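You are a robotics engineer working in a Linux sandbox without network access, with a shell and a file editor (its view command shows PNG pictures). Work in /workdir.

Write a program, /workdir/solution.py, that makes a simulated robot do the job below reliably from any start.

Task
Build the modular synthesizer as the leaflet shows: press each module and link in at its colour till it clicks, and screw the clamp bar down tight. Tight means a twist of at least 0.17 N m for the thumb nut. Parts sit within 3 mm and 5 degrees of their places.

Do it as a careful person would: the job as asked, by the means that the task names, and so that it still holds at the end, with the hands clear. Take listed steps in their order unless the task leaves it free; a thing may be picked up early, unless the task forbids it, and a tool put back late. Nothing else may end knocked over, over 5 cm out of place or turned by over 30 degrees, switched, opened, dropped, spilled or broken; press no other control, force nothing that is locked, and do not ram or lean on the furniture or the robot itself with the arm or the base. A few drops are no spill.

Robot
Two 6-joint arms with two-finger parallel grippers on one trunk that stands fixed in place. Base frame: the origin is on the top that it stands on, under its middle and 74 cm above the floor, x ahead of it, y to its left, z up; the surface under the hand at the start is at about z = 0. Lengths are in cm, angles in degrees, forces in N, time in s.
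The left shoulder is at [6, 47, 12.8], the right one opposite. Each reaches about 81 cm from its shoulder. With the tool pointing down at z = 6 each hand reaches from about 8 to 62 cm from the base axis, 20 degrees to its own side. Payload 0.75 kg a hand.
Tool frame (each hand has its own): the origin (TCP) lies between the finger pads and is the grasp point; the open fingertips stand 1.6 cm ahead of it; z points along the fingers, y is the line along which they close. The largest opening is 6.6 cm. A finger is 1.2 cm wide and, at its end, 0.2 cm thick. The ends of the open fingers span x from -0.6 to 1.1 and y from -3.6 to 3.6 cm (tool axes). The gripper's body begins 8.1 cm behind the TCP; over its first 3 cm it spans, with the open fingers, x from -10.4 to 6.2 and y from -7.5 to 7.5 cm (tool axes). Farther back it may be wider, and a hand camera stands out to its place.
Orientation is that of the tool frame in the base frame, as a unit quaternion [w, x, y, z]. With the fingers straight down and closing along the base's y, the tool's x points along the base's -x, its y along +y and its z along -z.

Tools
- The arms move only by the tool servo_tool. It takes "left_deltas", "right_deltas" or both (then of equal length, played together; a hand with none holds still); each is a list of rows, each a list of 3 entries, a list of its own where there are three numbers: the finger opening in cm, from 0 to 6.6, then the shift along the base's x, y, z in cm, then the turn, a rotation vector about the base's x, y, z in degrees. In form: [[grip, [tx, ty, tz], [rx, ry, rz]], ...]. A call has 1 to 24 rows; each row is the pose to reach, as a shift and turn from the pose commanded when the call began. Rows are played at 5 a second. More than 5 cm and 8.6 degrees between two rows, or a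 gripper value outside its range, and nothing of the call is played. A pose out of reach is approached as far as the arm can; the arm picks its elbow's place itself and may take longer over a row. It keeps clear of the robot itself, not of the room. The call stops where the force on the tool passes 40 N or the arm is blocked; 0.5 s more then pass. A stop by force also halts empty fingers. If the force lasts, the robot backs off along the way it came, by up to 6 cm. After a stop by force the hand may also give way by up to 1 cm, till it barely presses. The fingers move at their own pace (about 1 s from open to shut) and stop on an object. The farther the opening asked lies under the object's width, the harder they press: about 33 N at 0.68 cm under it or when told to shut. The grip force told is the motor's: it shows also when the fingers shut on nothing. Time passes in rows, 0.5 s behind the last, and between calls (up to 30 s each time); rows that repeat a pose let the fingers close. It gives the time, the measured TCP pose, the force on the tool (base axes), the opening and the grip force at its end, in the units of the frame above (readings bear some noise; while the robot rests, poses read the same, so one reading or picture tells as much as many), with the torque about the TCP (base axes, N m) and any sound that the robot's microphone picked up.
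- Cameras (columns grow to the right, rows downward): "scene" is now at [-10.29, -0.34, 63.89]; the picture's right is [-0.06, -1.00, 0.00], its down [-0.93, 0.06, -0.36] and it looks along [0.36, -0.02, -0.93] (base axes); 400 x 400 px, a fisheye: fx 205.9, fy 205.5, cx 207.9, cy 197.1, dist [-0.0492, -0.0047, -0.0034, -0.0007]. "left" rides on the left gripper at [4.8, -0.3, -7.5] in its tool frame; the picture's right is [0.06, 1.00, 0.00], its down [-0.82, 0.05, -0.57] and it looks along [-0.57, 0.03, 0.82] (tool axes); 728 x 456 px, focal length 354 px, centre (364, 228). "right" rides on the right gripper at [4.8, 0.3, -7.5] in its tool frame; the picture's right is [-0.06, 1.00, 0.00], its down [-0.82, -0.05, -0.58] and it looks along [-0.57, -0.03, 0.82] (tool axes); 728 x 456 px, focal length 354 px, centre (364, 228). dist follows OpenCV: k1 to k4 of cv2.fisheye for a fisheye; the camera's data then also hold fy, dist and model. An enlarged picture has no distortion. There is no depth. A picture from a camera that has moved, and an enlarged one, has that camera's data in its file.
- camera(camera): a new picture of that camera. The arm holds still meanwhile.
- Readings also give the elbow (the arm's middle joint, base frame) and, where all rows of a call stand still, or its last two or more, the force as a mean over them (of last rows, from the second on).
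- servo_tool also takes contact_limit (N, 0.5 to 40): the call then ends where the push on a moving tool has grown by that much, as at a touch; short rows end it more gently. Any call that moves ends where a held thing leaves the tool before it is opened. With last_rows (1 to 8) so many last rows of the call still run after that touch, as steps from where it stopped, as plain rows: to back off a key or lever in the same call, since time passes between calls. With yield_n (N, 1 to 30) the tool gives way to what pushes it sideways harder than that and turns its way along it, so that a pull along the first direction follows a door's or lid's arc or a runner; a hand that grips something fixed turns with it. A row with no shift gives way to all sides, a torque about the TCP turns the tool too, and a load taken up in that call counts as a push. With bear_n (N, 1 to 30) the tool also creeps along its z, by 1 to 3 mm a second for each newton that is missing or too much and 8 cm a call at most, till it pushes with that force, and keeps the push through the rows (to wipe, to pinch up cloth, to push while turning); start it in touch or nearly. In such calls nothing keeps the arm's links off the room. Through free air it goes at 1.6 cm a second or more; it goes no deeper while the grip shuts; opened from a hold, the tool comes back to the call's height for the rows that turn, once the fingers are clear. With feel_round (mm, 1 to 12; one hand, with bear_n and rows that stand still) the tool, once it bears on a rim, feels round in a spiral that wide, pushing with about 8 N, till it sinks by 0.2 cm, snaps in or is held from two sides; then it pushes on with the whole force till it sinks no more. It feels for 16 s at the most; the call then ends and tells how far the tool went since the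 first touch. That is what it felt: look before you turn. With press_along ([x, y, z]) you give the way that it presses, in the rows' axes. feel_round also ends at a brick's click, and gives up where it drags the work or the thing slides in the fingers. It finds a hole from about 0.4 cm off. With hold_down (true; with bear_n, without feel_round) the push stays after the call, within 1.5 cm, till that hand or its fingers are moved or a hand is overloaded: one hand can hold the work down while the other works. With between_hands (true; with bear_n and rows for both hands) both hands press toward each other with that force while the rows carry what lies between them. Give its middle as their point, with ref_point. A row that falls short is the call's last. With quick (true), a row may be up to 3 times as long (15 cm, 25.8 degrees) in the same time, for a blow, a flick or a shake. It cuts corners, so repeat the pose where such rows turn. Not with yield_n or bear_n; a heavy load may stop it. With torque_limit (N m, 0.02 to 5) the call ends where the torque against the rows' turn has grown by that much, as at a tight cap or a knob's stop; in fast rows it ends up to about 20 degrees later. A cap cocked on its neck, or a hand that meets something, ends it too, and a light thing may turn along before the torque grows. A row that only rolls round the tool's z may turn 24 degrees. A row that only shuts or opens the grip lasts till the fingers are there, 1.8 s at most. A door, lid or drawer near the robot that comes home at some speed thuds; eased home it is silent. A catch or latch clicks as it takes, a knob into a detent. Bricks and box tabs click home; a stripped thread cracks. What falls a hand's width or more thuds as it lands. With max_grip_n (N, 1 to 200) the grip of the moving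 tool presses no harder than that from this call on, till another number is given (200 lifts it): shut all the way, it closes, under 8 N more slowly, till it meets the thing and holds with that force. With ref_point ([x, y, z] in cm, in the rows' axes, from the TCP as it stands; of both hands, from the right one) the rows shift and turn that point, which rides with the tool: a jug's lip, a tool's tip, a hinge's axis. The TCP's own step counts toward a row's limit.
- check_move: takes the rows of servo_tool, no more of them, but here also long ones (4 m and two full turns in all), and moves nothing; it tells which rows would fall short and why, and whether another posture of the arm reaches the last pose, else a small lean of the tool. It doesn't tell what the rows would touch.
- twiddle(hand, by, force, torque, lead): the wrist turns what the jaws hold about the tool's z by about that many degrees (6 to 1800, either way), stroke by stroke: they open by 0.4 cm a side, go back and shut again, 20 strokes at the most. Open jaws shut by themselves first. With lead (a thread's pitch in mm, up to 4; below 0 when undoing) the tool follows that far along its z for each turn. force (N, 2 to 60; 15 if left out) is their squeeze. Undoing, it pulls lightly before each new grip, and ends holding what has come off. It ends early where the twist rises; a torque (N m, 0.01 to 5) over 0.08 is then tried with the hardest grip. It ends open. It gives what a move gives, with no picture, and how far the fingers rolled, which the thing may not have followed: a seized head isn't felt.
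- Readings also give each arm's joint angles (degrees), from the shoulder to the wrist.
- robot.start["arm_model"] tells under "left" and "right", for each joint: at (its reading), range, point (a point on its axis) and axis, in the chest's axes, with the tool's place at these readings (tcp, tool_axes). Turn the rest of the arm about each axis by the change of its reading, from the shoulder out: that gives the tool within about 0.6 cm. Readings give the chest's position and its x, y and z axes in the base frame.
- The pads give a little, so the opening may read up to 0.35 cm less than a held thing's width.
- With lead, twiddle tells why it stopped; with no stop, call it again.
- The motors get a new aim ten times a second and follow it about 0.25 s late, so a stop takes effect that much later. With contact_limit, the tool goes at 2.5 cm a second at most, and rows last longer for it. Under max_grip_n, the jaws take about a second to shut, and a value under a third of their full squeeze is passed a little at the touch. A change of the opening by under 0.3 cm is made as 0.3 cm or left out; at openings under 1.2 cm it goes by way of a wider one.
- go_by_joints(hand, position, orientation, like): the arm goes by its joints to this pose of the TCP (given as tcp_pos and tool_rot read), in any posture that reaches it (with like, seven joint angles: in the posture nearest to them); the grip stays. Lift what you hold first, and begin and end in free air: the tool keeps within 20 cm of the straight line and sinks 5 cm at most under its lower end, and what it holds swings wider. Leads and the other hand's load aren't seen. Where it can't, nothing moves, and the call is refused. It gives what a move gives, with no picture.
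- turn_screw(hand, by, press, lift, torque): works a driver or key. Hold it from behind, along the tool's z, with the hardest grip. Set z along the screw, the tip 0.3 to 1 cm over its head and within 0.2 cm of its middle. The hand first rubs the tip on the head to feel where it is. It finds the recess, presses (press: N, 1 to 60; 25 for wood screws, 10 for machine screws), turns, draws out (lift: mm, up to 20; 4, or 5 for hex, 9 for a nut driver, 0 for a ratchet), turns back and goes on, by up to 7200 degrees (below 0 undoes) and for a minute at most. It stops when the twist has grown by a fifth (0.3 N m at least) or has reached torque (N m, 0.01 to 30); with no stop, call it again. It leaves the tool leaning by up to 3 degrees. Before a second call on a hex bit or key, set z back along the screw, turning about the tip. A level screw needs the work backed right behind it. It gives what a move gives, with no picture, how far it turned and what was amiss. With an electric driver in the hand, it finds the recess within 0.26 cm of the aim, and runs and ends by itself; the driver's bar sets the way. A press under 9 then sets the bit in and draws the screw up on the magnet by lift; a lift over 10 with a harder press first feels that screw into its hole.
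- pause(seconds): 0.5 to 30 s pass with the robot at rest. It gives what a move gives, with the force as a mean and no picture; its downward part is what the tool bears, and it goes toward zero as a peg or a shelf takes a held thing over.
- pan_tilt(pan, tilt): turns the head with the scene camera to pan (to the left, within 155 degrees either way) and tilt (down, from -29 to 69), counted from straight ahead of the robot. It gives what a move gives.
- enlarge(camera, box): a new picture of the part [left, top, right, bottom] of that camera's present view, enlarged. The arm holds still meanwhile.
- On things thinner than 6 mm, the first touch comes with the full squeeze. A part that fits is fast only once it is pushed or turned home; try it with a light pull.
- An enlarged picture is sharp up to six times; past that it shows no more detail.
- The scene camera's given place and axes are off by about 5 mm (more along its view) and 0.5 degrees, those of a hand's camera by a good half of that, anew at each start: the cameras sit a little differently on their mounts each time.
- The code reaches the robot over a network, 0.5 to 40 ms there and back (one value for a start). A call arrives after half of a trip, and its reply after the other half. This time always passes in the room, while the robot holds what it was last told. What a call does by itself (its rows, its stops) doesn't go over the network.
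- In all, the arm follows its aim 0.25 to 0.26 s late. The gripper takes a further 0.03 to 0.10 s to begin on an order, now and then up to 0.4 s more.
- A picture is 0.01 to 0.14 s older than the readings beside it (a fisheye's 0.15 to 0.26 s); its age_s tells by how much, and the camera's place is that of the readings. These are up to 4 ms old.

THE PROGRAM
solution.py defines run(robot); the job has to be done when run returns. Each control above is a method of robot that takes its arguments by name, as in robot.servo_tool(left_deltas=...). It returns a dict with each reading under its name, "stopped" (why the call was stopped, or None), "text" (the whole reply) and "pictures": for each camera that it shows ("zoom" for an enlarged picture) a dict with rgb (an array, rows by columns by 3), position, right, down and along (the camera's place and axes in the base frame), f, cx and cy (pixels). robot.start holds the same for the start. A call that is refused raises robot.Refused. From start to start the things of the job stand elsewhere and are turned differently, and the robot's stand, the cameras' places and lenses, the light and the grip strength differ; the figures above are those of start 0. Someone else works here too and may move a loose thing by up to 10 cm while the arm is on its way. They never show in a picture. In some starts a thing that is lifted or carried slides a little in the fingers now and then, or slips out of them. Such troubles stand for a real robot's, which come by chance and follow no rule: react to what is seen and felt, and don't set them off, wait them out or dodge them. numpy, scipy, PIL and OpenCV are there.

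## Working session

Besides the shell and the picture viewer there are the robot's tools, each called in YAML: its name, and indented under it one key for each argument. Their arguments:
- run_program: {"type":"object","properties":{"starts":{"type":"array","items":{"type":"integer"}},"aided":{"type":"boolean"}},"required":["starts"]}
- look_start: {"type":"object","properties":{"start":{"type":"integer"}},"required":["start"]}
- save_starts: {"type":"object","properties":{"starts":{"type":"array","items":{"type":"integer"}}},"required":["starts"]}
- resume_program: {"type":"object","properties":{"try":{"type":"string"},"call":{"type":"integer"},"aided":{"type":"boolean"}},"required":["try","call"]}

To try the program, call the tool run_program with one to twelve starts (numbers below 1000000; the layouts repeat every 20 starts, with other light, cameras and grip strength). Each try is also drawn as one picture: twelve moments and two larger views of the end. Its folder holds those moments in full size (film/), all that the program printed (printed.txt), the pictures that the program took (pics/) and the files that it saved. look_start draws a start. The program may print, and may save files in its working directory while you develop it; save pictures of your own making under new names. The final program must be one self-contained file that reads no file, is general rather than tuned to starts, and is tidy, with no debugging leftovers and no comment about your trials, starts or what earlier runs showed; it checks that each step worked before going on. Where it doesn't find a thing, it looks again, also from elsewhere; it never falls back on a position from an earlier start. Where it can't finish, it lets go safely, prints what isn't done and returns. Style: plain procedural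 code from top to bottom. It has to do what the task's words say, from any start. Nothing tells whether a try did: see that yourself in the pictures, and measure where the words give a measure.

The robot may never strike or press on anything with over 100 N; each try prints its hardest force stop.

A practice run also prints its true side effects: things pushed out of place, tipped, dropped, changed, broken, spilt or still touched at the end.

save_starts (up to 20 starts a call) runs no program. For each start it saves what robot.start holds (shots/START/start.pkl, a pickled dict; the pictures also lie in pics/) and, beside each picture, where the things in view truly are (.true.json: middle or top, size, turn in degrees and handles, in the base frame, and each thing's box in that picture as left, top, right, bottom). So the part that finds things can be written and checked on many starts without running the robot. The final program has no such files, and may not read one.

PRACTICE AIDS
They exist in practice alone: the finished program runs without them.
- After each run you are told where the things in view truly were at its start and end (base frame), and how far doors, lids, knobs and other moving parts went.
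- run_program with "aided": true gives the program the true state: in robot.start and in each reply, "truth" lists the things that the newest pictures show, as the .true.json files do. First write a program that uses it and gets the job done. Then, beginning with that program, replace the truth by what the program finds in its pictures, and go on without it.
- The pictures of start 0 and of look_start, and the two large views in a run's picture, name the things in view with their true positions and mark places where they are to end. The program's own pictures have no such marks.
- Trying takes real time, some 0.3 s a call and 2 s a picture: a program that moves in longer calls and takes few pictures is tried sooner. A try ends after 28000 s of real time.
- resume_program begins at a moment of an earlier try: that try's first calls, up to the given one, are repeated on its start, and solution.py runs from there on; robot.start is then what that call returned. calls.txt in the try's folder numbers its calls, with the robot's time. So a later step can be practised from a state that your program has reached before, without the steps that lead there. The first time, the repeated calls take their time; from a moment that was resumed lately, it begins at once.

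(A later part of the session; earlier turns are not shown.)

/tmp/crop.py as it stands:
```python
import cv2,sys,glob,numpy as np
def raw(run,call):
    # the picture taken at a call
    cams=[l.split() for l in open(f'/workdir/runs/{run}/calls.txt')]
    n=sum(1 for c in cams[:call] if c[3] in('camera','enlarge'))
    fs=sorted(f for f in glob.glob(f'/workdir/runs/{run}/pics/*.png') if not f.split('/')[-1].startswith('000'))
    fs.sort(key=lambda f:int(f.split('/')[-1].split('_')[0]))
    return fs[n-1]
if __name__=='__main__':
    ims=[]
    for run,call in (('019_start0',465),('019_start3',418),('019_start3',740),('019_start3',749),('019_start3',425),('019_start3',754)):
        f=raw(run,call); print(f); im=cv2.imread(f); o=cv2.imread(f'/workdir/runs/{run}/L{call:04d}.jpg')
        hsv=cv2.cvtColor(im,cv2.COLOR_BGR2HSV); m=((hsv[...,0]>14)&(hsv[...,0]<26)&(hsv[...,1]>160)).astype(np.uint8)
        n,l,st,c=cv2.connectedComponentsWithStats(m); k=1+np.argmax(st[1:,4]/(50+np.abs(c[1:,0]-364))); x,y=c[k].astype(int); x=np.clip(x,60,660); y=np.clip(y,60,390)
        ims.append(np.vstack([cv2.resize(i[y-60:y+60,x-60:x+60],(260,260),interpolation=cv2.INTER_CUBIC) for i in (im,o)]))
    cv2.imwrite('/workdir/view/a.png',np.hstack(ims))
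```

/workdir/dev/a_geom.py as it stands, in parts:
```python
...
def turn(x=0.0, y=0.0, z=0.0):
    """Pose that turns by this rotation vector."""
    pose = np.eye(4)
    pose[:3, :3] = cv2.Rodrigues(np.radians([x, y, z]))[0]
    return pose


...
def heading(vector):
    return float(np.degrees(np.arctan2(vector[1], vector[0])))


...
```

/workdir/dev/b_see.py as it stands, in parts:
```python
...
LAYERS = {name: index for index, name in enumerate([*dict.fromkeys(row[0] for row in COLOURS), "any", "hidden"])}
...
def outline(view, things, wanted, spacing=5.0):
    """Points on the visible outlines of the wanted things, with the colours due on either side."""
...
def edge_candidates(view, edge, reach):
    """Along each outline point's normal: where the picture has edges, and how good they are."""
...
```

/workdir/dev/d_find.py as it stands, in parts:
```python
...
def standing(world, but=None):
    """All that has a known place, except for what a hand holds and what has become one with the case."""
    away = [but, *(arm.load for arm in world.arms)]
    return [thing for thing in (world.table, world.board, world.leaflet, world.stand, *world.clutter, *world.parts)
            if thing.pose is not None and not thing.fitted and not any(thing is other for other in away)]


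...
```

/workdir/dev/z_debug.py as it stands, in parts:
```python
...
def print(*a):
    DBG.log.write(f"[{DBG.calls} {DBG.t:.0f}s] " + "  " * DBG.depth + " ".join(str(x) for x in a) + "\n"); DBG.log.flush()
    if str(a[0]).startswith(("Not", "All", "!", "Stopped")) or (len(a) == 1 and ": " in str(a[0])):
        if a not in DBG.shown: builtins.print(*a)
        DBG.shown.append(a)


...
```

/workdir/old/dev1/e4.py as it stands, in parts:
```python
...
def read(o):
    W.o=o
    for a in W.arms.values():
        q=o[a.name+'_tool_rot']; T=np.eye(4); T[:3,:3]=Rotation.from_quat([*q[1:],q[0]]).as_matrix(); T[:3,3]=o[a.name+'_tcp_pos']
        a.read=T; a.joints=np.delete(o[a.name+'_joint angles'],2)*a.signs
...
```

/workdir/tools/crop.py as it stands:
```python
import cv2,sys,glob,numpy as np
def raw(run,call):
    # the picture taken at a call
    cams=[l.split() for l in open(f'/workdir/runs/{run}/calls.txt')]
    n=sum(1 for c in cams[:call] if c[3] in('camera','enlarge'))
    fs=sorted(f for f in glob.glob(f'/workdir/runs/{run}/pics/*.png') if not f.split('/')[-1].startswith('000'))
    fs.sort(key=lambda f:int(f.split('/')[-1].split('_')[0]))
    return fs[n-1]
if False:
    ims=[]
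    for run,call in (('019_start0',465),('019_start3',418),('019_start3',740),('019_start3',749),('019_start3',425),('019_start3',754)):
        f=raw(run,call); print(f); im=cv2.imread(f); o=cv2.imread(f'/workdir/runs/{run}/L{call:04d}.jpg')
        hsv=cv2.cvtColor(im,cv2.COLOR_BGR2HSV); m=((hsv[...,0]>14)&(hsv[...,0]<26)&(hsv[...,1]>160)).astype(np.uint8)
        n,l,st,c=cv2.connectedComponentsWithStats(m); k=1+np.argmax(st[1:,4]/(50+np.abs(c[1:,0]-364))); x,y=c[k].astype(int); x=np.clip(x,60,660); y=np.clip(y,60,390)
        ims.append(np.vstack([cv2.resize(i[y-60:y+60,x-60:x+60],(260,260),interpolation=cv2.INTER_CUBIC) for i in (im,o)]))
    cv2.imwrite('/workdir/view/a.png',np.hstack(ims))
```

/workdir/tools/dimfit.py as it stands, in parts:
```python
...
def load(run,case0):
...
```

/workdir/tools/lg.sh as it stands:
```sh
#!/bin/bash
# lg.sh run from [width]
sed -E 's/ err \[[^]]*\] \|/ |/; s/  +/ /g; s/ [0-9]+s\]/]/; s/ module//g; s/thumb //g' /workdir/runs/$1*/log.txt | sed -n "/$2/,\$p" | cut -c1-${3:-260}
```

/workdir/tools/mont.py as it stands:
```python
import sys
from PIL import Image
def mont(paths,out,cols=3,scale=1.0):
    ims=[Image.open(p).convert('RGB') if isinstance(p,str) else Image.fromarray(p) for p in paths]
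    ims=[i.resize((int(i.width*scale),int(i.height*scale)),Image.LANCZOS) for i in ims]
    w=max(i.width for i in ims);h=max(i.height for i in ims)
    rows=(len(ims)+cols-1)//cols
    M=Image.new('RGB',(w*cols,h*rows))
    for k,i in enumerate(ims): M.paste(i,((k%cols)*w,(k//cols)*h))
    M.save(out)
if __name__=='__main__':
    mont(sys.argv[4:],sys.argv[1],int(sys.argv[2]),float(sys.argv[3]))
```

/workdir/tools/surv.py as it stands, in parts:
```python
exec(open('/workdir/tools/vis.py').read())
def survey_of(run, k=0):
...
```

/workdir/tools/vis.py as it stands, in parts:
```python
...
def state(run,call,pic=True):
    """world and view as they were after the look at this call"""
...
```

```bash
cd /workdir; cat > /tmp/t10.py <<'E'
exec(open('/workdir/tools/vis.py').read())
ims=[]
for run,call in (('022_start11',483),('022_start7',618),('022_start19',505),('022_start11',560)):
    w,arm,v=state(run,call)
    e=outline(v,standing(w),[w.case],5); off,q=edge_candidates(v,e,3); wt=(q/(1+off**2)**2).max(0)
    im=v.rgb.clip(0,255).astype(np.uint8).copy()
    for u,g in zip(e.pixels,wt>0.1): cv2.circle(im,tuple(np.round(u).astype(int)),1,(0,255,255) if g else (255,0,0),-1)
    names=list(LAYERS); import collections
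    c=collections.Counter((names[a],names[b]) for a,b,g in zip(e.inner,e.outer,wt>0.1) if not g); print(run,(wt>0.1).mean().round(2),c.most_common(7))
    cv2.imwrite(f'/tmp/v{len(ims)}.png',im[...,::-1]); ims.append(f'/tmp/v{len(ims)}.png')
os.system('cd /workdir; python3 tools/mont.py view/a.png 2 0.95 '+' '.join(ims))
E
python3 /tmp/t10.py; cat runs/02[12]*/log.txt | grep -o " case [0-9]*/[0-9.]*" | awk -F'[ /]' '$3>25{h[int($4*20)]++} END{for(k=0;k<=20;k++) printf "%.2f:%d ", k/20,h[k]; print ""}'
```

```text
022_start11 0.23 [(('black', 'orange'), 43), (('wood', 'green'), 27), (('black', 'purple'), 27), (('any', 'purple'), 18), (('black', 'wood'), 16), (('black', 'green'), 14), (('black', 'any'), 14)]
022_start7 0.38 [(('black', 'orange'), 30), (('wood', 'green'), 18), (('black', 'wood'), 15), (('any', 'purple'), 13), (('any', 'orange'), 12), (('black', 'green'), 10), (('black', 'any'), 10)]
022_start19 0.39 [(('black', 'purple'), 27), (('steel', 'green'), 23), (('black', 'orange'), 21), (('steel', 'orange'), 16), (('steel', 'purple'), 14), (('steel', 'white'), 11), (('hole', 'steel'), 8)]
022_start11 0.49 [(('black', 'orange'), 52), (('black', 'purple'), 21), (('wood', 'green'), 19), (('black', 'green'), 14), (('any', 'orange'), 10), (('black', 'wood'), 9), (('black', 'any'), 9)]
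0.00:5 0.05:3 0.10:1 0.15:3 0.20:8 0.25:8 0.30:17 0.35:34 0.40:57 0.45:123 0.50:218 0.55:238 0.60:313 0.65:238 0.70:340 0.75:284 0.80:210 0.85:175 0.90:107 0.95:43 1.00:9 
```

View /workdir/view/a.png

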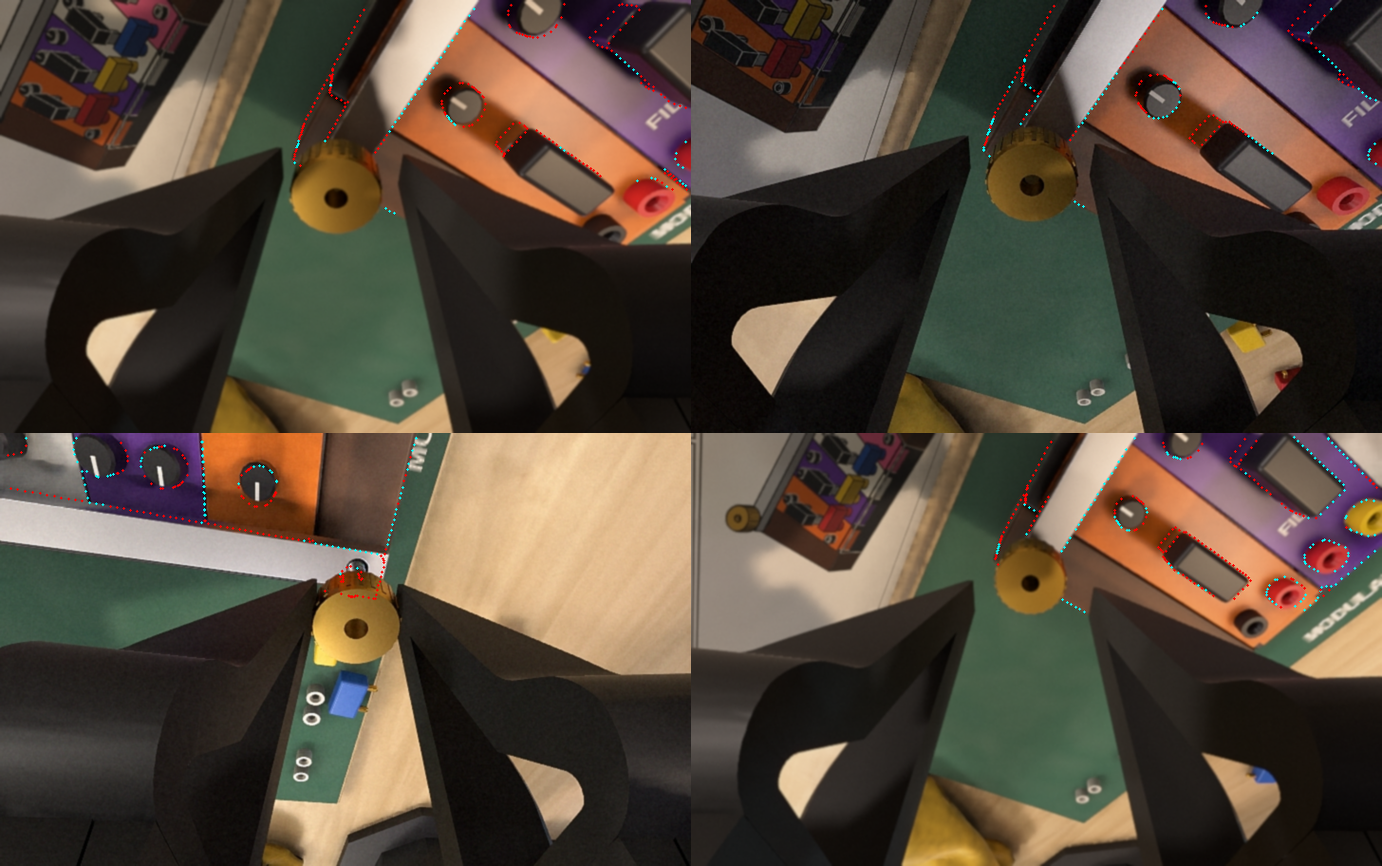

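```bash
cd /workdir; tools/lg.sh 022_start15 "fit_part blue" 210 | head -32; echo; tools/lg.sh 022_start18 "get_bear" 200 | grep "find " ; tools/lg.sh 022_start18 "fit_part right" 210 | head -14;  tools/lg.sh 022_start18 "fit_part yellow" 210 | head -24
```

```text
[960] fit_part blue link
[960] carry blue link 
[960] locate blue link
[960] inspect blue link
[967] look left True | blue link 70/0.66 err [0.25 0.12 0.11] tilt 92/90
[967] hunt blue link 41 [15.74 34.6 0.76] tilt 89 64/0.98/0.95
[967] plan None
[967] MISHAP no hand can take it as it lies
[967] blue link: no hand can take it as it lies
[967] recover 
[967] survey 
[975] carry blue link 
[975] locate blue link
[975] inspect blue link
[978] look left True | blue link 63/0.97 err [-0.08 -0.09 0.15] tilt 88/90; red link 15/1.00 err [-0.22 -0.05 0.04] tilt 89/90
[978] hunt blue link 39 [15.71 34.61 0.74] tilt 88 63/0.95/0.95
[978] plan None
[978] MISHAP no hand can take it as it lies
[978] blue link: no hand can take it as it lies
[978] recover 
[978] survey 
[986] carry blue link 
[986] locate blue link
[986] inspect blue link
[989] look left True | blue link 64/1.00 err [-0.09 -0.08 0.16] tilt 88/90; red link 14/1.00 err [-0.22 -0.05 0.04] tilt 89/90
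[989] hunt blue link 39 [15.71 34.62 0.76] tilt 89 63/0.95/0.95
[989] plan l w1.8 l20 (23/20) from [15.11 34.25 0.73] t88 to [10.3 6. 0.6] > l w3.0 l58 (32/58) from [10.3 6. 0.6] t90 to [28.07 -1.02 6.81]
[989] pick blue link 
[992] look left True | blue link 85/0.96 err [-0.1 -0.09 0.09] tilt 92/90
[998] look left True | blue link 68/0.96 err [-0.1 -0.11 0.1 ] tilt 90/90
[1003] look left True | blue link 42/0.98 err [-0.15 -0.13 0.06] tilt 91/90 | carried [ 0. -0. -0.03 0.07 1.34 -0.34] w 1.72 like 0.98
[1003] set_down left 

[15] find case True (array([32.97, 3.13, 3.31]), 0, 'err [-0.33 0.23 -1.19] tilt 0/0')
[15] find clamp bar True (array([ 20.53, -17.51, 2.42]), 2, 'err [-0.27 0.09 0.02] tilt 2/0')
[15] find orange True (array([ 40.21, -22.91, 2.88]), 86, 'err [-0.09 0.19 -0.02] tilt 86/86')
[15] find purple True (array([33.9 , 20.24, 4.09]), 1, 'err [-0.4 0.34 -0.01] tilt 1/0')
[15] find pink True (array([ 34.06, -13.91, 4.13]), 1, 'err [-0.24 0.19 0.03] tilt 1/0')
[15] find white True (array([33.82, 28.79, 4.06]), 0, 'err [-0.48 0.39 -0.04] tilt 0/0')
[15] find left nut True (array([14.8 , -5.04, 1. ]), 3, 'err [-0.4 0.06 0.2 ] tilt 3/0')
[15] find right nut True (array([12.7 , -0.57, 1. ]), 2, 'err [-0.4 0.03 0.2 ] tilt 2/0')
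[15] find blue link True (array([ 7.76, 24.61, 0.67]), 87, 'err [-0.54 0.11 0.07] tilt 87/90')
[15] find yellow link True (array([20.37, 17.79, 1.74]), 91, 'err [-0.03 0.49 0.04] tilt 91/90')
[15] find red link True (array([17.98, 25.75, 1.73]), 86, 'err [-0.42 0.05 0.03] tilt 86/90')
[671] find right nut True (array([14.7 , -7.35, 0.98]), 2, 'err [-0.4 0.05 0.18] tilt 2/0')
[650] fit_part right nut
[650] carry right nut 
[650] locate right nut
[650] inspect right nut
[657] look right True | right nut 54/0.96 err [-0.37 0.05 0.17] tilt 1/0
[657] relief 0.03
[657] hunt right nut 32 [12.7 -0.53 0.92] tilt 2 53/0.92/0.98
[657] relief 0.03
[657] plan r w2.5 l0 (1/0) from [12.74 -0.57 0.07] t1 to [38.79 -5.67 7.21]
[657] pick right nut 
[662] look right True | case 128/0.71 err [-0.29 0.08 -1.19] tilt 0/0; right nut 69/0.00 err [-2.37 6.85 0.17] tilt 1/0
[662] MISHAP the right nut isn't where it was
[662] MISHAP the right nut isn't where it was
[662] right nut: the right nut isn't where it was
[1015] fit_part yellow link
[1015] carry yellow link 
[1015] locate yellow link
[1015] inspect yellow link
[1018] look left True | case 32/0.72 err [-0.33 0.15 -1.19] tilt 0/0; yellow link 59/0.66 err [0.05 0.44 0.11] tilt 90/90
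[1018] hunt yellow link 35 [20. 17.55 1.8 ] tilt 90 54/0.96/0.97
[1018] plan None
[1018] MISHAP no hand can take it as it lies
[1018] yellow link: no hand can take it as it lies
[1018] recover 
[1018] survey 
[1027] carry yellow link 
[1027] locate yellow link
[1027] inspect yellow link
[1031] look left True | case 81/0.91 err [-0.28 0.2 -1.19] tilt 0/0; yellow link 57/0.89 err [-0.3 0.28 0.13] tilt 90/90; red link 51/0.98 err [-0.32 0.05 0.03] tilt 86/90
[1031] hunt yellow link 32 [19.98 17.58 1.8 ] tilt 90 54/0.91/0.98
[1031] plan l w1.8 l0 (0/0) from [19.39 17.23 1.83] t90 to [10.3 6. 0.6] > l w3.0 l48 (42/48) from [10.3 6. 0.6] t90 to [28.02 3.09 6.81]
[1031] pick yellow link 
[1035] look left True | case 262/0.83 err [-0.3 0.17 -1.19] tilt 0/0; yellow link 74/0.85 err [-0.31 0.33 0.1 ] tilt 90/90
[1040] look left True | case 142/0.91 err [-0.32 0.13 -1.19] tilt 0/0; yellow link 47/0.98 err [-0.35 0.24 0.16] tilt 90/90 | carried [-0.02 -0.01 0. -0.45 0.04 0.57] w 1.69 like 0.97
[1040] set_down left 
[1050] LOWER yellow link 0.04 [ 0.15 -0.04] F 2.7
[1052] locate yellow link
[1052] inspect yellow link
```

```bash
cd /workdir; tools/lg.sh 022_start13 "fit_part yellow" 230 | grep -v "look " | head -50; sed -n '880,896p' runs/022_start13/moves.txt | cut -c1-230
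```

```text
[1090] fit_part yellow link
[1090] carry yellow link 
[1090] locate yellow link
[1090] inspect yellow link
[1093] hunt yellow link 28 [22.08 17.64 2.63] tilt 1 43/0.98/0.97
[1093] plan l w1.22 l20 (20/20) from [22.09 17.64 1.95] t1 to [37.11 6.31 6.81]
[1093] pick yellow link 
[1103] insert left 
[1110] settle left [-0.16 0. -0.13 0.06 -0.05 -0.01] [ 1.9 -1. 4. ]
[1114] HEAD yellow link [-0. -0.] 10/0.80 case 726/0.76 err [-0.04 0.76 0.27] tilt 0/1 err [-0.06 0.69 -1.19] tilt 0/0
[1121] LOWER yellow link 0.47 [ 0.11 -0.24] F 1.5
[1121] settle left [-0.11 0.24 0.43 0.92 0.19 -0.15] [ 0.3 -1.4 1.5]
[1127] HEAD yellow link [-0. -0.] 11/0.91 case 722/0.78 err [-0.03 0.75 0.32] tilt 1/0 err [-0.05 0.7 -1.19] tilt 0/0
[1132] LOWER yellow link 0.2 [-0.02 0.08] F 1.5
[1133] settle left [ 0.19 -0.19 0.4 -0.78 -0.52 0.02] [-0.3 1.2 -4.1]
[1140] settle left [-0.2 -0.12 -0.09 -0. 0.46 -0.18] [0.6 1.5 2.6]
[1144] HEAD yellow link [-0. -0.] 11/0.91 case 729/0.77 err [-0.02 0.79 0.28] tilt 1/1 err [-0.06 0.68 -1.19] tilt 0/0
[1152] LOWER yellow link 0.03 [ 0.2 -0.36] F -1.9
[1154] press yellow link
[1171] LOWER None -0.49 [ 0.04 -0.04] F 4.2
[1182] reply servo_tool ['stops so far: 1, the hardest at 42 N', 'stopped in row 2 (left hand): the force on the tool passed its limit at 42 N (the readings are from after the stop); the commanded pose is now the measured one']
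[1182] PRESS 39 [ 0.04 -0.02 -0.48] [-1.1 2.8 1.6] False
[1183] MISHAP it didn't click
[1183] yellow link: it didn't click
[1183] recover 
[1183] survey 
[1192] in_seat yellow link
[1197] carry yellow link 
[1197] locate yellow link
[1197] inspect yellow link
[1199] hunt yellow link 0 [34.62 4.11 1.8 ] tilt 2 0/0.00/0.00
[1199] plan l w1.22 l0 (2/0) from [37.3 5.66 6.61] t2 to [37.15 6.4 6.81]
[1199] pick yellow link 
[1208] insert left 
[1215] settle left [ 0.09 0.16 -0.11 0.2 0.22 0.21] [ 3.3 -4.6 3.4]
[1221] HEAD yellow link [-0. 0.] 2/1.00 case 738/0.78 err [-0.09 0.63 0.25] tilt 2/2 err [-0.05 0.63 -1.19] tilt 0/0
[1225] settle left [ 0.06 -0.2 0.08 -0.32 -0.18 0.08] [-4.2 5.1 -2.6]
[1230] LOWER yellow link 0.17 [-0.02 0.08] F -1.6
[1233] HEAD yellow link [-0. 0.] 3/1.00 case 739/0.78 err [-0.08 0.56 0.15] tilt 1/1 err [-0.05 0.63 -1.19] tilt 0/0
[1241] LOWER yellow link -0.09 [0.02 0.01] F 1.1
[1243] press yellow link
[1260] LOWER None -0.37 [-0.09 -0.02] F 4.5
[1263] reply servo_tool ['heard: snap', 'stops so far: 1, the hardest at 42 N']
[1263] PRESS 15 [-0.11 -0.03 -0.47] [-3.1 3.6 15.3] True
[1264] confirm left yellow link
[1265] fit_part red link
[1265] carry red link 
[1265] locate red link
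[1265] inspect red link
[1268] hunt red link 37 [15.92 22.12 0.69] tilt 89 60/0.97/0.92
[1169] l n2 q [-52.9   34.4   64.12  -0.96  80.87 118.99] want [-0.04 -0.14  0.77  0.09 -0.65 -0.1 ] left [-0.04 -0.09  0.37  0.09 -0.3  -0.12] = [-0.04  0.04 -0.11  0.04 -0.08  0.06] F [ 3.9 -6.3  8.7] w 0.0  []
[1170] l n2 q [-52.9   34.4   64.14  -0.96  80.85 118.99] want [-0.04  0.02  0.78  0.09 -0.82 -0.12] left [-0.04  0.02  0.77  0.09 -0.81 -0.12] = [-0.04  0.04 -0.41  0.04 -0.09  0.07] F [ 3.9 -6.  11.9] w 0.0  []
[1171] l n2 q [-52.9   34.4   64.12  -0.96  80.87 118.99] want [-0.04 -0.13  0.23  0.09 -0.12 -0.12] left [-0.04 -0.13  0.24  0.09 -0.14 -0.12] = [-0.04  0.04 -0.01  0.04 -0.08  0.06] F [-1.2  0.6  4.2] w 0.0  []
[1172] l n2 q [-52.9   34.4   64.14  -0.96  80.85 118.99] want [-0.04  0.89  0.9   0.14 -0.1  -0.12] left [-0.04  0.89  0.89  0.14 -0.09 -0.12] = [-0.24  0.34 -1.26  1.44  0.91  0.05] F [-3.5  6.  11.5] w 0.0  []
[1173] l n2 q [-52.89  34.41  64.11  -0.96  80.86 119.  ] want [-0.04  1.23  1.12  0.16 -0.1  -0.12] left [-0.05  1.22  1.15  0.16 -0.11 -0.12] = [-0.32  0.44 -1.69  1.9   1.24  0.05] F [ 4.2 -5.4 17.9] w 0.0  []
[1174] l n2 q [-52.88  34.54  63.89  -0.99  81.11 119.01] want [-0.05  1.56  1.37  0.18 -0.1  -0.12] left [-0.07  1.43  1.6   0.21 -0.36 -0.14] = [-0.4   0.55 -2.1   2.26  1.44  0.04] F [-5.   5.2 16.4] w 0.0  []
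[1175] l n2 q [-52.84  34.23  64.45  -1.09  80.51 119.18] want [-0.07  1.78  1.82  0.23 -0.35 -0.14] left [-0.1   2.09  1.25  0.32  0.25 -0.31] = [-0.47  0.65 -2.51  3.06  1.91  0.15] F [ 5.8 -6.6 23.9] w 0.0  []
[1176] l n2 q [-52.88  34.18  64.54  -0.99  80.41 119.13] want [-0.1   2.43  1.49  0.34  0.24 -0.31] left [-0.06  2.48  1.41  0.24  0.34 -0.26] = [-0.55  0.77 -2.93  3.52  2.36  0.15] F [-2.9  1.8 23.9] w 0.0  []
[1177] l n2 q [-52.88  34.18  64.55  -0.99  80.4  119.13] want [-0.06  2.82  1.63  0.26  0.34 -0.26] left [-0.06  2.82  1.61  0.26  0.36 -0.26] = [-0.63  0.88 -3.33  3.99  2.69  0.14] F [ 2.3 -3.1 29.1] w 0.0  []
[1178] l n2 q [-52.87  34.2   64.53  -0.99  80.41 119.14] want [-0.06  3.17  1.85  0.28  0.35 -0.26] left [-0.07  3.15  1.88  0.28  0.34 -0.27] = [-0.72  1.   -3.75  4.45  3.02  0.14] F [-1.6  1.  29.5] w 0.0  []
[1179] l n2 q [-52.87  34.2   64.53  -0.99  80.41 119.14] want [-0.07  3.49  2.1   0.29  0.34 -0.27] left [-0.07  3.49  2.1   0.29  0.34 -0.27] = [-0.81  1.13 -4.16  4.92  3.35  0.13] F [ 5.1 -8.4 36.1] w 0.0  []
[1180] l n2 q [-52.87  34.2   64.53  -0.99  80.41 119.14] want [-0.07  3.84  2.32  0.31  0.35 -0.27] left [-0.07  3.84  2.32  0.31  0.35 -0.27] = [-0.89  1.25 -4.57  5.38  3.68  0.13] F [ 1.2 -2.8 36.7] w 0.0  []
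[1181] l n2 q [-52.87  34.18  64.57  -0.99  80.38 119.15] want [-0.07  4.18  2.55  0.33  0.35 -0.27] left [-0.08  4.19  2.5   0.33  0.39 -0.27] = [-0.98  1.37 -4.96  5.85  4.01  0.12] F [-5.2  6.7 35.4] w 0.0  []
[1182] l n2 q [-52.87  34.16  64.54  -0.99  80.43 119.25] want [-0.08  4.54  2.74  0.34  0.37 -0.27] left [-0.07  4.57  2.77  0.34  0.32 -0.38] = [-1.07  1.5  -5.41  6.32  4.33  0.23] F [-1.1  2.8  1.6] w 0.0 True ['stops so far: 
[1183] l n4 q [-52.95  34.1   60.79  -0.83  85.1  118.64] want [-0.07 -0.56 -3.79  0.13  4.58 -0.38] left [ 0.   -0.5  -0.03 -0.04 -0.08  0.24] = [ 0.02 -0.05  0.47 -0.52 -0.35 -0.23] F [ 0.2  0.6 -5.2] w 0.0  ['stops so far: 1, t
[1186] l n31 q [ 27.69 -28.24 103.23  -0.69 104.95  23.73] want [ 81.59 -62.46  42.6   -0.03  19.25 -94.38] left [ 0.95 -0.12  0.16 -0.17 -0.61  0.53] = [-0.    0.31 -0.04  0.13 -0.58  0.39] F [6.1 1.3 5. ] w 0.0  ['stops so far: 
[1193] l n3 q [ 27.86 -28.51 103.5   -0.85 104.9   23.29] want [0. 0. 0. 0. 0. 0.] left [-0.17  0.27 -0.27  0.16  0.05  0.44] = [ 0.11  0.05  0.04  0.11  0.12 -0.57] F [ 2.75 -0.04  2.15] w 6.59  ['stops so far: 1, the hardest at 
```

```bash
cd /workdir; for d in runs/022*; do echo -n "${d:9}: "; grep "LOWER .* link\|  press .* link" $d/log.txt | grep -v "LOWER None" | sed -E 's/.*press ([a-z]).*/|/; s/.*LOWER ([a-z])[a-z]* link ([-0-9.]+) \[ *([-0-9.]+) +([-0-9.]+) *\].*/\1\2(\3,\4)/' | tr '\n' ' '; echo; done; for d in runs/022*; do echo -n "${d:9}: "; grep "LOWER .* nut\|  screw " $d/log.txt | grep -v "LOWER None" | sed -E 's/.*screw .*/|/; s/.*LOWER ([a-z])[a-z]* thumb nut ([-0-9.]+) \[ *([-0-9.]+) +([-0-9.]+) *\].*/\1\2/' | tr '\n' ' '; echo; done;  tools/lg.sh 022_start13 "^\[1154\]" 230 | head -6
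```

```text
start0: b0.22(0.08,-0.05) b0.41(0.06,-0.34) b0.32(-0.02,-0.) b0.23(0.09,-0.08) b-0.18(-0.,-0.11) [1177 1471s]   press  blue link y-0.05(-0.02,0.11) [1230 1528s]   press  yellow link r0.22(0.05,-0.01) r0.42(0.06,-0.11) r0.31(-0.06,-0.02) r-0.14(0.11,-0.03) [1334 1630s]   press  red link 
start10: 
start11: b0.0(-0.01,0.04) [1146 1396s]   press  blue link y0.17(-0.06,-0.01) y0.22(-0.02,-0.04) y0.48(0.02,0.09) y-0.19(0.06,-0.04) [1252 1498s]   press  yellow link r-0.27(0.03,-0.01) [1308 1565s]   press  red link 
start13: b0.21(0.06,-0.03) b0.3(0.,-0.06) b0.53(0.16,-0.19) b-0.13(0.13,-0.01) [1061 1277s]   press  blue link y0.47(0.11,-0.24) y0.2(-0.02,0.08) y0.03(0.2,-0.36) [1154 1370s]   press  yellow link y0.17(-0.02,0.08) y-0.09(0.02,0.01) [1243 1461s]   press  yellow link r0.3(-0.12,-0.08) r0.37(-0.01,-0.08) r0.51(0.14,-0.21) r0.44(-0.1,-0.05) r-0.13(0.11,0.03) [1359 1581s]   press  red link 
start14: 
start15: b0.47(0.07,0.17) b0.28(-0.03,-0.17) b-0.08(0.,0.02) [1060 1253s]   press  blue link y-0.22(0.01,-0.05) [1121 1316s]   press  yellow link r-0.1(-0.03,0.01) [1182 1381s]   press  red link 
start16: b-0.29(0.05,0.) [1053 1292s]   press  blue link y0.14(-0.09,-0.21) y0.3(0.08,0.07) y0.24(-0.02,0.1) y0.5(0.21,0.12) y0.05(0.13,0.04) [1184 1453s]   press  yellow link r-0.2(0.09,-0.01) [1252 1531s]   press  red link 
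start17: b0.03(-0.02,0.01) [1032 1292s]   press  blue link y-0.16(0.01,0.04) [1098 1387s]   press  yellow link r0.08(0.08,-0.14) r-0.05(-0.01,-0.07) [1181 1492s]   press  red link 
start18: b0.01(0.04,0.05) [990 1227s]   press  blue link y0.04(0.15,-0.04) y0.09(0.01,-0.01) [1083 1338s]   press  yellow link r0.01(-0.06,-0.01) [1142 1404s]   press  red link 
start19: 
start7: b0.05(-0.11,-0.1) [1015 1267s]   press  blue link y0.08(-0.02,-0.17) y0.14(-0.01,-0.06) y0.13(0.03,-0.09) y0.3(-0.06,-0.05) y-0.19(0.09,-0.06) [1137 1403s]   press  yellow link r-0.24(-0.,0.02) [1202 1478s]   press  red link 
start9: b0.35(-0.05,-0.1) b0.46(-0.05,-0.19) b0.44(-0.11,-0.04) b-0.12(0.11,0.01) [1500 1719s]   press  blue link y-0.26(0.,-0.01) [1578 1828s]   press  yellow link r0.11(0.04,-0.05) r-0.15(0.03,0.04) [1672 1950s]   press  red link 
start0: l0.57 l-0.12 | r0.13 r-0.04 | 
start10: 
start11: l0.03 | | | | | | r-0.05 | 
start13: l0.11 | r0.17 | 
start14: l0.03 | 
start15: l0.02 l-0.12 | r-0.08 | 
start16: l-0.05 l0.71 l0.23 | r0.02 | 
start17: l0.12 | r0.63 r0.78 r0.13 | 
start18: l-0.15 | r-0.05 | 
start19: l0.08 l0.79 l0.11 | 
start7: l-0.03 l-0.06 | | r0.06 | 
start9: l-0.25 l0.72 l0.68 l0.7 l0.69 l0.64 l0.71 l0.61 l0.65 l0.64 l0.65 l0.68 l0.66 l0.67 l0.66 l0.03 l0.66 l0.7 l0.65 l-0.09 | r-0.08 | 
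[1154] press yellow link
[1158] look left True | case 490/0.86 err [ 0.01 0.71 -1.19] tilt 0/0; yellow link 34/0.91 err [0.16 0.83 0.63] tilt 1/0
[1161] look left True | case 619/0.85 err [ 0.01 0.71 -1.19] tilt 0/0; yellow link 25/0.96 err [0.16 0.83 0.63] tilt 1/0
[1162] look left True | case 621/0.85 err [-0.01 0.71 -1.19] tilt 0/0; yellow link 25/0.96 err [0.14 0.73 0.63] tilt 2/0
[1171] LOWER None -0.49 [ 0.04 -0.04] F 4.2
[1182] reply servo_tool ['stops so far: 1, the hardest at 42 N', 'stopped in row 2 (left hand): the force on the tool passed its limit at 42 N (the readings are from after the stop); the commanded pose is now the measured one']
```

```bash
cd /workdir; cat > /tmp/t11.py <<'E'
exec(open('/workdir/tools/vis.py').read())
import re
kind=sys.argv[1]
for run in sorted(glob.glob('/workdir/runs/02[12]*')):
    S={}
    f=open(run+'/states.pkl','rb')
    try:
        while True: s=pickle.load(f); S[s['call']]=s
    except EOFError: pass
    ins=False; out=[]
    for l in open(run+'/log.txt'):
        if ' insert ' in l: ins=True; n=0
        if ' press ' in l or 'set_down' in l or 'screw' in l or 'recover' in l: ins=False
        if ' plan ' in l and 'None' not in l: hold=l.split('plan')[1].split('from')[0]
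        if ins and ' look ' in l: last=l
        if ins and 'LOWER' in l and kind in l:
            name=re.search(r'LOWER (.*?) (-?\d)',l)[1]; h=float(l.split(name)[1].split()[0])
            c=int(last[1:].split()[0]); s=S[c]
            g=lambda nm:(lambda m: m and np.array(m[1].split(),float))(re.search(nm+r' \d+/[\d.]+ err \[([^\]]*)\]',last))
            a,b=g(name),g('case')
            if a is None or b is None: continue
            ahead=turn(z=heading((s['pose']@s['mount'])[:3,2]))
            rel=ahead[:3,:3].T@(a-b-(0,0,1.19))
            car=re.search(r'carried \[([^\]]*)\]',last)[1].split(); t=re.search(name+r' \d+/[\d.]+ err \[[^\]]*\] tilt (\d+/\d+)',last)[1]
            if n==0: out.append(f"{run[14:]} {name[:3]} {hold} rel {rel} tilt {t} car {' '.join(car)} :")
            out[-1]+=f" {h}"; n+=1
    print('\n'.join(out))
E
python3 /tmp/t11.py link
```

```text
021_start0 blu  l w3.0 l58 (33/58)  rel [ 0.11 -0.01  0.16] tilt 1/3 car 0.03 -0.01 -0.02 -1.12 5.02 -0.3 : -0.0
021_start0 yel  l w1.22 l0 (1/0)  rel [-0.04  0.08  0.22] tilt 1/3 car -0. 0.01 -0.13 -0.28 3.17 0.07 : 0.05
021_start3 blu  l w3.0 l58 (29/58)  rel [0.04 0.01 0.18] tilt 0/2 car 0.02 -0.01 0.05 -2.78 -2.08 -0.81 : 0.04
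021_start3 yel  r w1.22 l0 (0/0)  rel [0.11 0.06 0.  ] tilt 1/2 car -0.19 0.03 -0.02 -0.83 0.27 -0.03 : 0.05
021_start3 red  l w3.0 l48 (42/48)  rel [-0.02 -0.03  0.35] tilt 1/2 car 0.09 0.01 -0.1 -0.01 0.78 -0.69 : -0.02
021_start5 blu  l w3.0 l58 (33/58)  rel [-0.05 -0.04  0.09] tilt 2/1 car -0.13 0. -0.19 -1.52 2.83 -0.52 : -0.23
021_start5 yel  r w3.0 l48 (44/48)  rel [0.12 0.03 0.09] tilt 1/1 car -0.02 -0.01 -0.05 -0.32 -1.83 -0.15 : -0.01
021_start5 red  l w3.0 l48 (42/48)  rel [0.03 0.07 0.21] tilt 1/1 car -0.01 -0.03 -0.17 0.09 1.99 -0.44 : -0.25
021_start7 blu  l w3.0 l58 (32/58)  rel [ 0.05 -0.03  0.1 ] tilt 2/3 car -0.02 -0.01 -0.17 -1.66 4.98 -0.76 : 0.01
021_start8 blu  r w3.0 l48 (37/48)  rel [-0.05  0.04  0.23] tilt 0/0 car 0.27 0.01 0.27 -0.14 5.48 -0.11 : 0.19 -0.25
021_start8 yel  r w3.0 l48 (42/48)  rel [-0.06  0.1   0.29] tilt 1/1 car 0.18 -0.01 -0.19 -0.28 1.77 -0.33 : 0.21 -0.02
021_start8 red  l w3.0 l48 (43/48)  rel [0.03 0.05 0.17] tilt 0/1 car -0.05 0. -0.08 0.24 -1.34 -0.77 : 0.04
021_start9 blu  l w3.0 l58 (31/58)  rel [0.05 0.04 0.34] tilt 0/1 car 0.14 0. -0.2 0.29 2.23 0.15 : 0.36 -0.12
021_start9 yel  l w3.0 l40 (50/40)  rel [-0.    0.05  0.11] tilt 1/1 car 0.09 -0.02 -0.06 -0.53 0.29 0.24 : -0.1
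022_start0 blu  l w3.0 l58 (33/58)  rel [-0.06  0.    0.26] tilt 0/1 car 0.15 -0. -0.1 0.17 2.52 -0.49 : 0.22 0.41 0.32 0.23 -0.18
022_start0 yel  l w1.22 l0 (1/0)  rel [-0.09  0.07  0.18] tilt 1/1 car -0.04 0. -0.03 0.24 1.24 -0.04 : -0.05
022_start0 red  l w3.0 l58 (31/58)  rel [0.01 0.02 0.25] tilt 0/1 car 0.13 0.01 -0.19 0.32 2.69 -0.18 : 0.22 0.42 0.31 -0.14

022_start11 blu  l w3.0 l58 (29/58)  rel [ 0.1  -0.02  0.09] tilt 2/3 car -0.09 0. -0.01 -1.65 1.95 -0.63 : 0.0
022_start11 yel  l w3.0 l40 (23/40)  rel [ 0.05 -0.02  0.33] tilt 0/1 car 0.2 -0.01 -0.28 -0.21 0.94 0.21 : 0.17 0.22 0.48 -0.19
022_start11 red  l w3.0 l58 (40/58)  rel [-0.01 -0.    0.19] tilt 0/0 car -0.12 -0. -0.19 -0.01 -1.8 0.27 : -0.27
022_start13 blu  l w3.0 l48 (41/48)  rel [-0.02 -0.03  0.3 ] tilt 0/1 car 0.08 -0.01 -0.15 -0.13 -0.33 -0.01 : 0.21 0.3 0.53 -0.13
022_start13 yel  l w1.22 l20 (20/20)  rel [-0.07  0.03  0.27] tilt 0/1 car 0.02 0.01 -0.1 -1.03 0.17 -0.04 : 0.47 0.2 0.03
022_start13 yel  l w1.22 l0 (2/0)  rel [-0.01 -0.04  0.25] tilt 2/2 car -0.13 -0. -0.14 -0.09 -0.13 -0.19 : 0.17 -0.09
022_start13 red  l w3.0 l48 (42/48)  rel [-0.05 -0.    0.31] tilt 1/1 car 0.11 -0.01 -0.22 0. 1.64 -0.28 : 0.37 0.51 0.44 -0.13

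022_start15 blu  l w3.0 l58 (33/58)  rel [-0.03 -0.04  0.25] tilt 0/0 car 0.12 -0.02 -0.14 0.07 3. -0.25 : 0.28 -0.08
022_start15 yel  l w1.22 l0 (1/0)  rel [ 0.06 -0.02  0.23] tilt 1/2 car -0.2 -0.01 -0.09 -0.7 -0.08 0.39 : -0.22
022_start15 red  l w3.0 l48 (41/48)  rel [ 0.01 -0.08  0.19] tilt 0/0 car -0.03 0. -0.09 0.21 0.56 -0.1 : -0.1
022_start16 blu  l w3.0 l58 (31/58)  rel [ 0.14 -0.03  0.16] tilt 1/4 car -0.03 0.01 0.05 -3.08 0.11 -0.14 : -0.29
022_start16 yel  r w3.0 l48 (43/48)  rel [-0.09  0.04  0.3 ] tilt 1/1 car 0.11 0. -0.22 -0.17 1.75 0.11 : 0.3 0.24 0.5 0.05
022_start16 red  l w3.0 l48 (44/48)  rel [ 0.09 -0.02  0.11] tilt 0/1 car 0.19 -0.01 -0.19 0.54 0.7 -0.04 : -0.2
022_start17 blu  l w3.0 l58 (32/58)  rel [-0.09 -0.04  0.4 ] tilt 0/3 car -0.09 -0.04 -0.07 0.81 3.02 -0.28 : 0.03
022_start17 yel  r w1.22 l0 (1/0)  rel [0.02 0.01 0.14] tilt 1/0 car -0.28 -0.01 0.06 0.29 -0.57 0.3 : -0.16
022_start17 red  l w3.0 l48 (43/48)  rel [ 0.04 -0.13  0.18] tilt 0/1 car 0.21 0.02 0.21 0.47 2.9 -0.73 : -0.05
022_start18 blu  l w3.0 l58 (31/58)  rel [ 0.02 -0.02  0.23] tilt 1/1 car 0.08 -0.02 -0.12 0.1 2.61 0.08 : 0.01
022_start18 yel  l w3.0 l48 (43/48)  rel [-0.09 -0.1   0.23] tilt 0/1 car 0.18 -0.01 -0.23 -0.05 0.5 0.22 : 0.09
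022_start18 red  l w3.0 l58 (31/58)  rel [-0.09  0.    0.18] tilt 1/3 car 0.07 0.01 0.02 -2.47 5.34 -0.22 : 0.01

022_start7 blu  l w3.0 l58 (33/58)  rel [0.   0.05 0.15] tilt 2/2 car 0.04 -0.01 -0.03 -1.66 3.11 -0.41 : 0.05
022_start7 yel  l w3.0 l48 (42/48)  rel [ 0.06 -0.    0.23] tilt 0/0 car -0.06 0. -0.2 0.18 0.2 0.12 : 0.14 0.13 0.3 -0.19
022_start7 red  l w3.0 l48 (40/48)  rel [0.13 0.01 0.18] tilt 1/1 car -0.01 0. -0.08 0.19 0.82 -0.44 : -0.24
022_start9 blu  l w3.0 l58 (31/58)  rel [-0.02 -0.02  0.33] tilt 0/1 car 0.14 -0. -0.24 0.46 2.37 0.23 : 0.35 0.46 0.44 -0.12
022_start9 yel  l w3.0 l40 (52/40)  rel [ 0.05 -0.02  0.21] tilt 0/1 car 0.42 -0.01 -0.13 0.15 2.21 -0.06 : -0.26
022_start9 red  l w3.0 l48 (41/48)  rel [ 0.01 -0.07  0.12] tilt 1/0 car -0.04 -0. -0.02 0.55 0.71 -0.85 : -0.15
```

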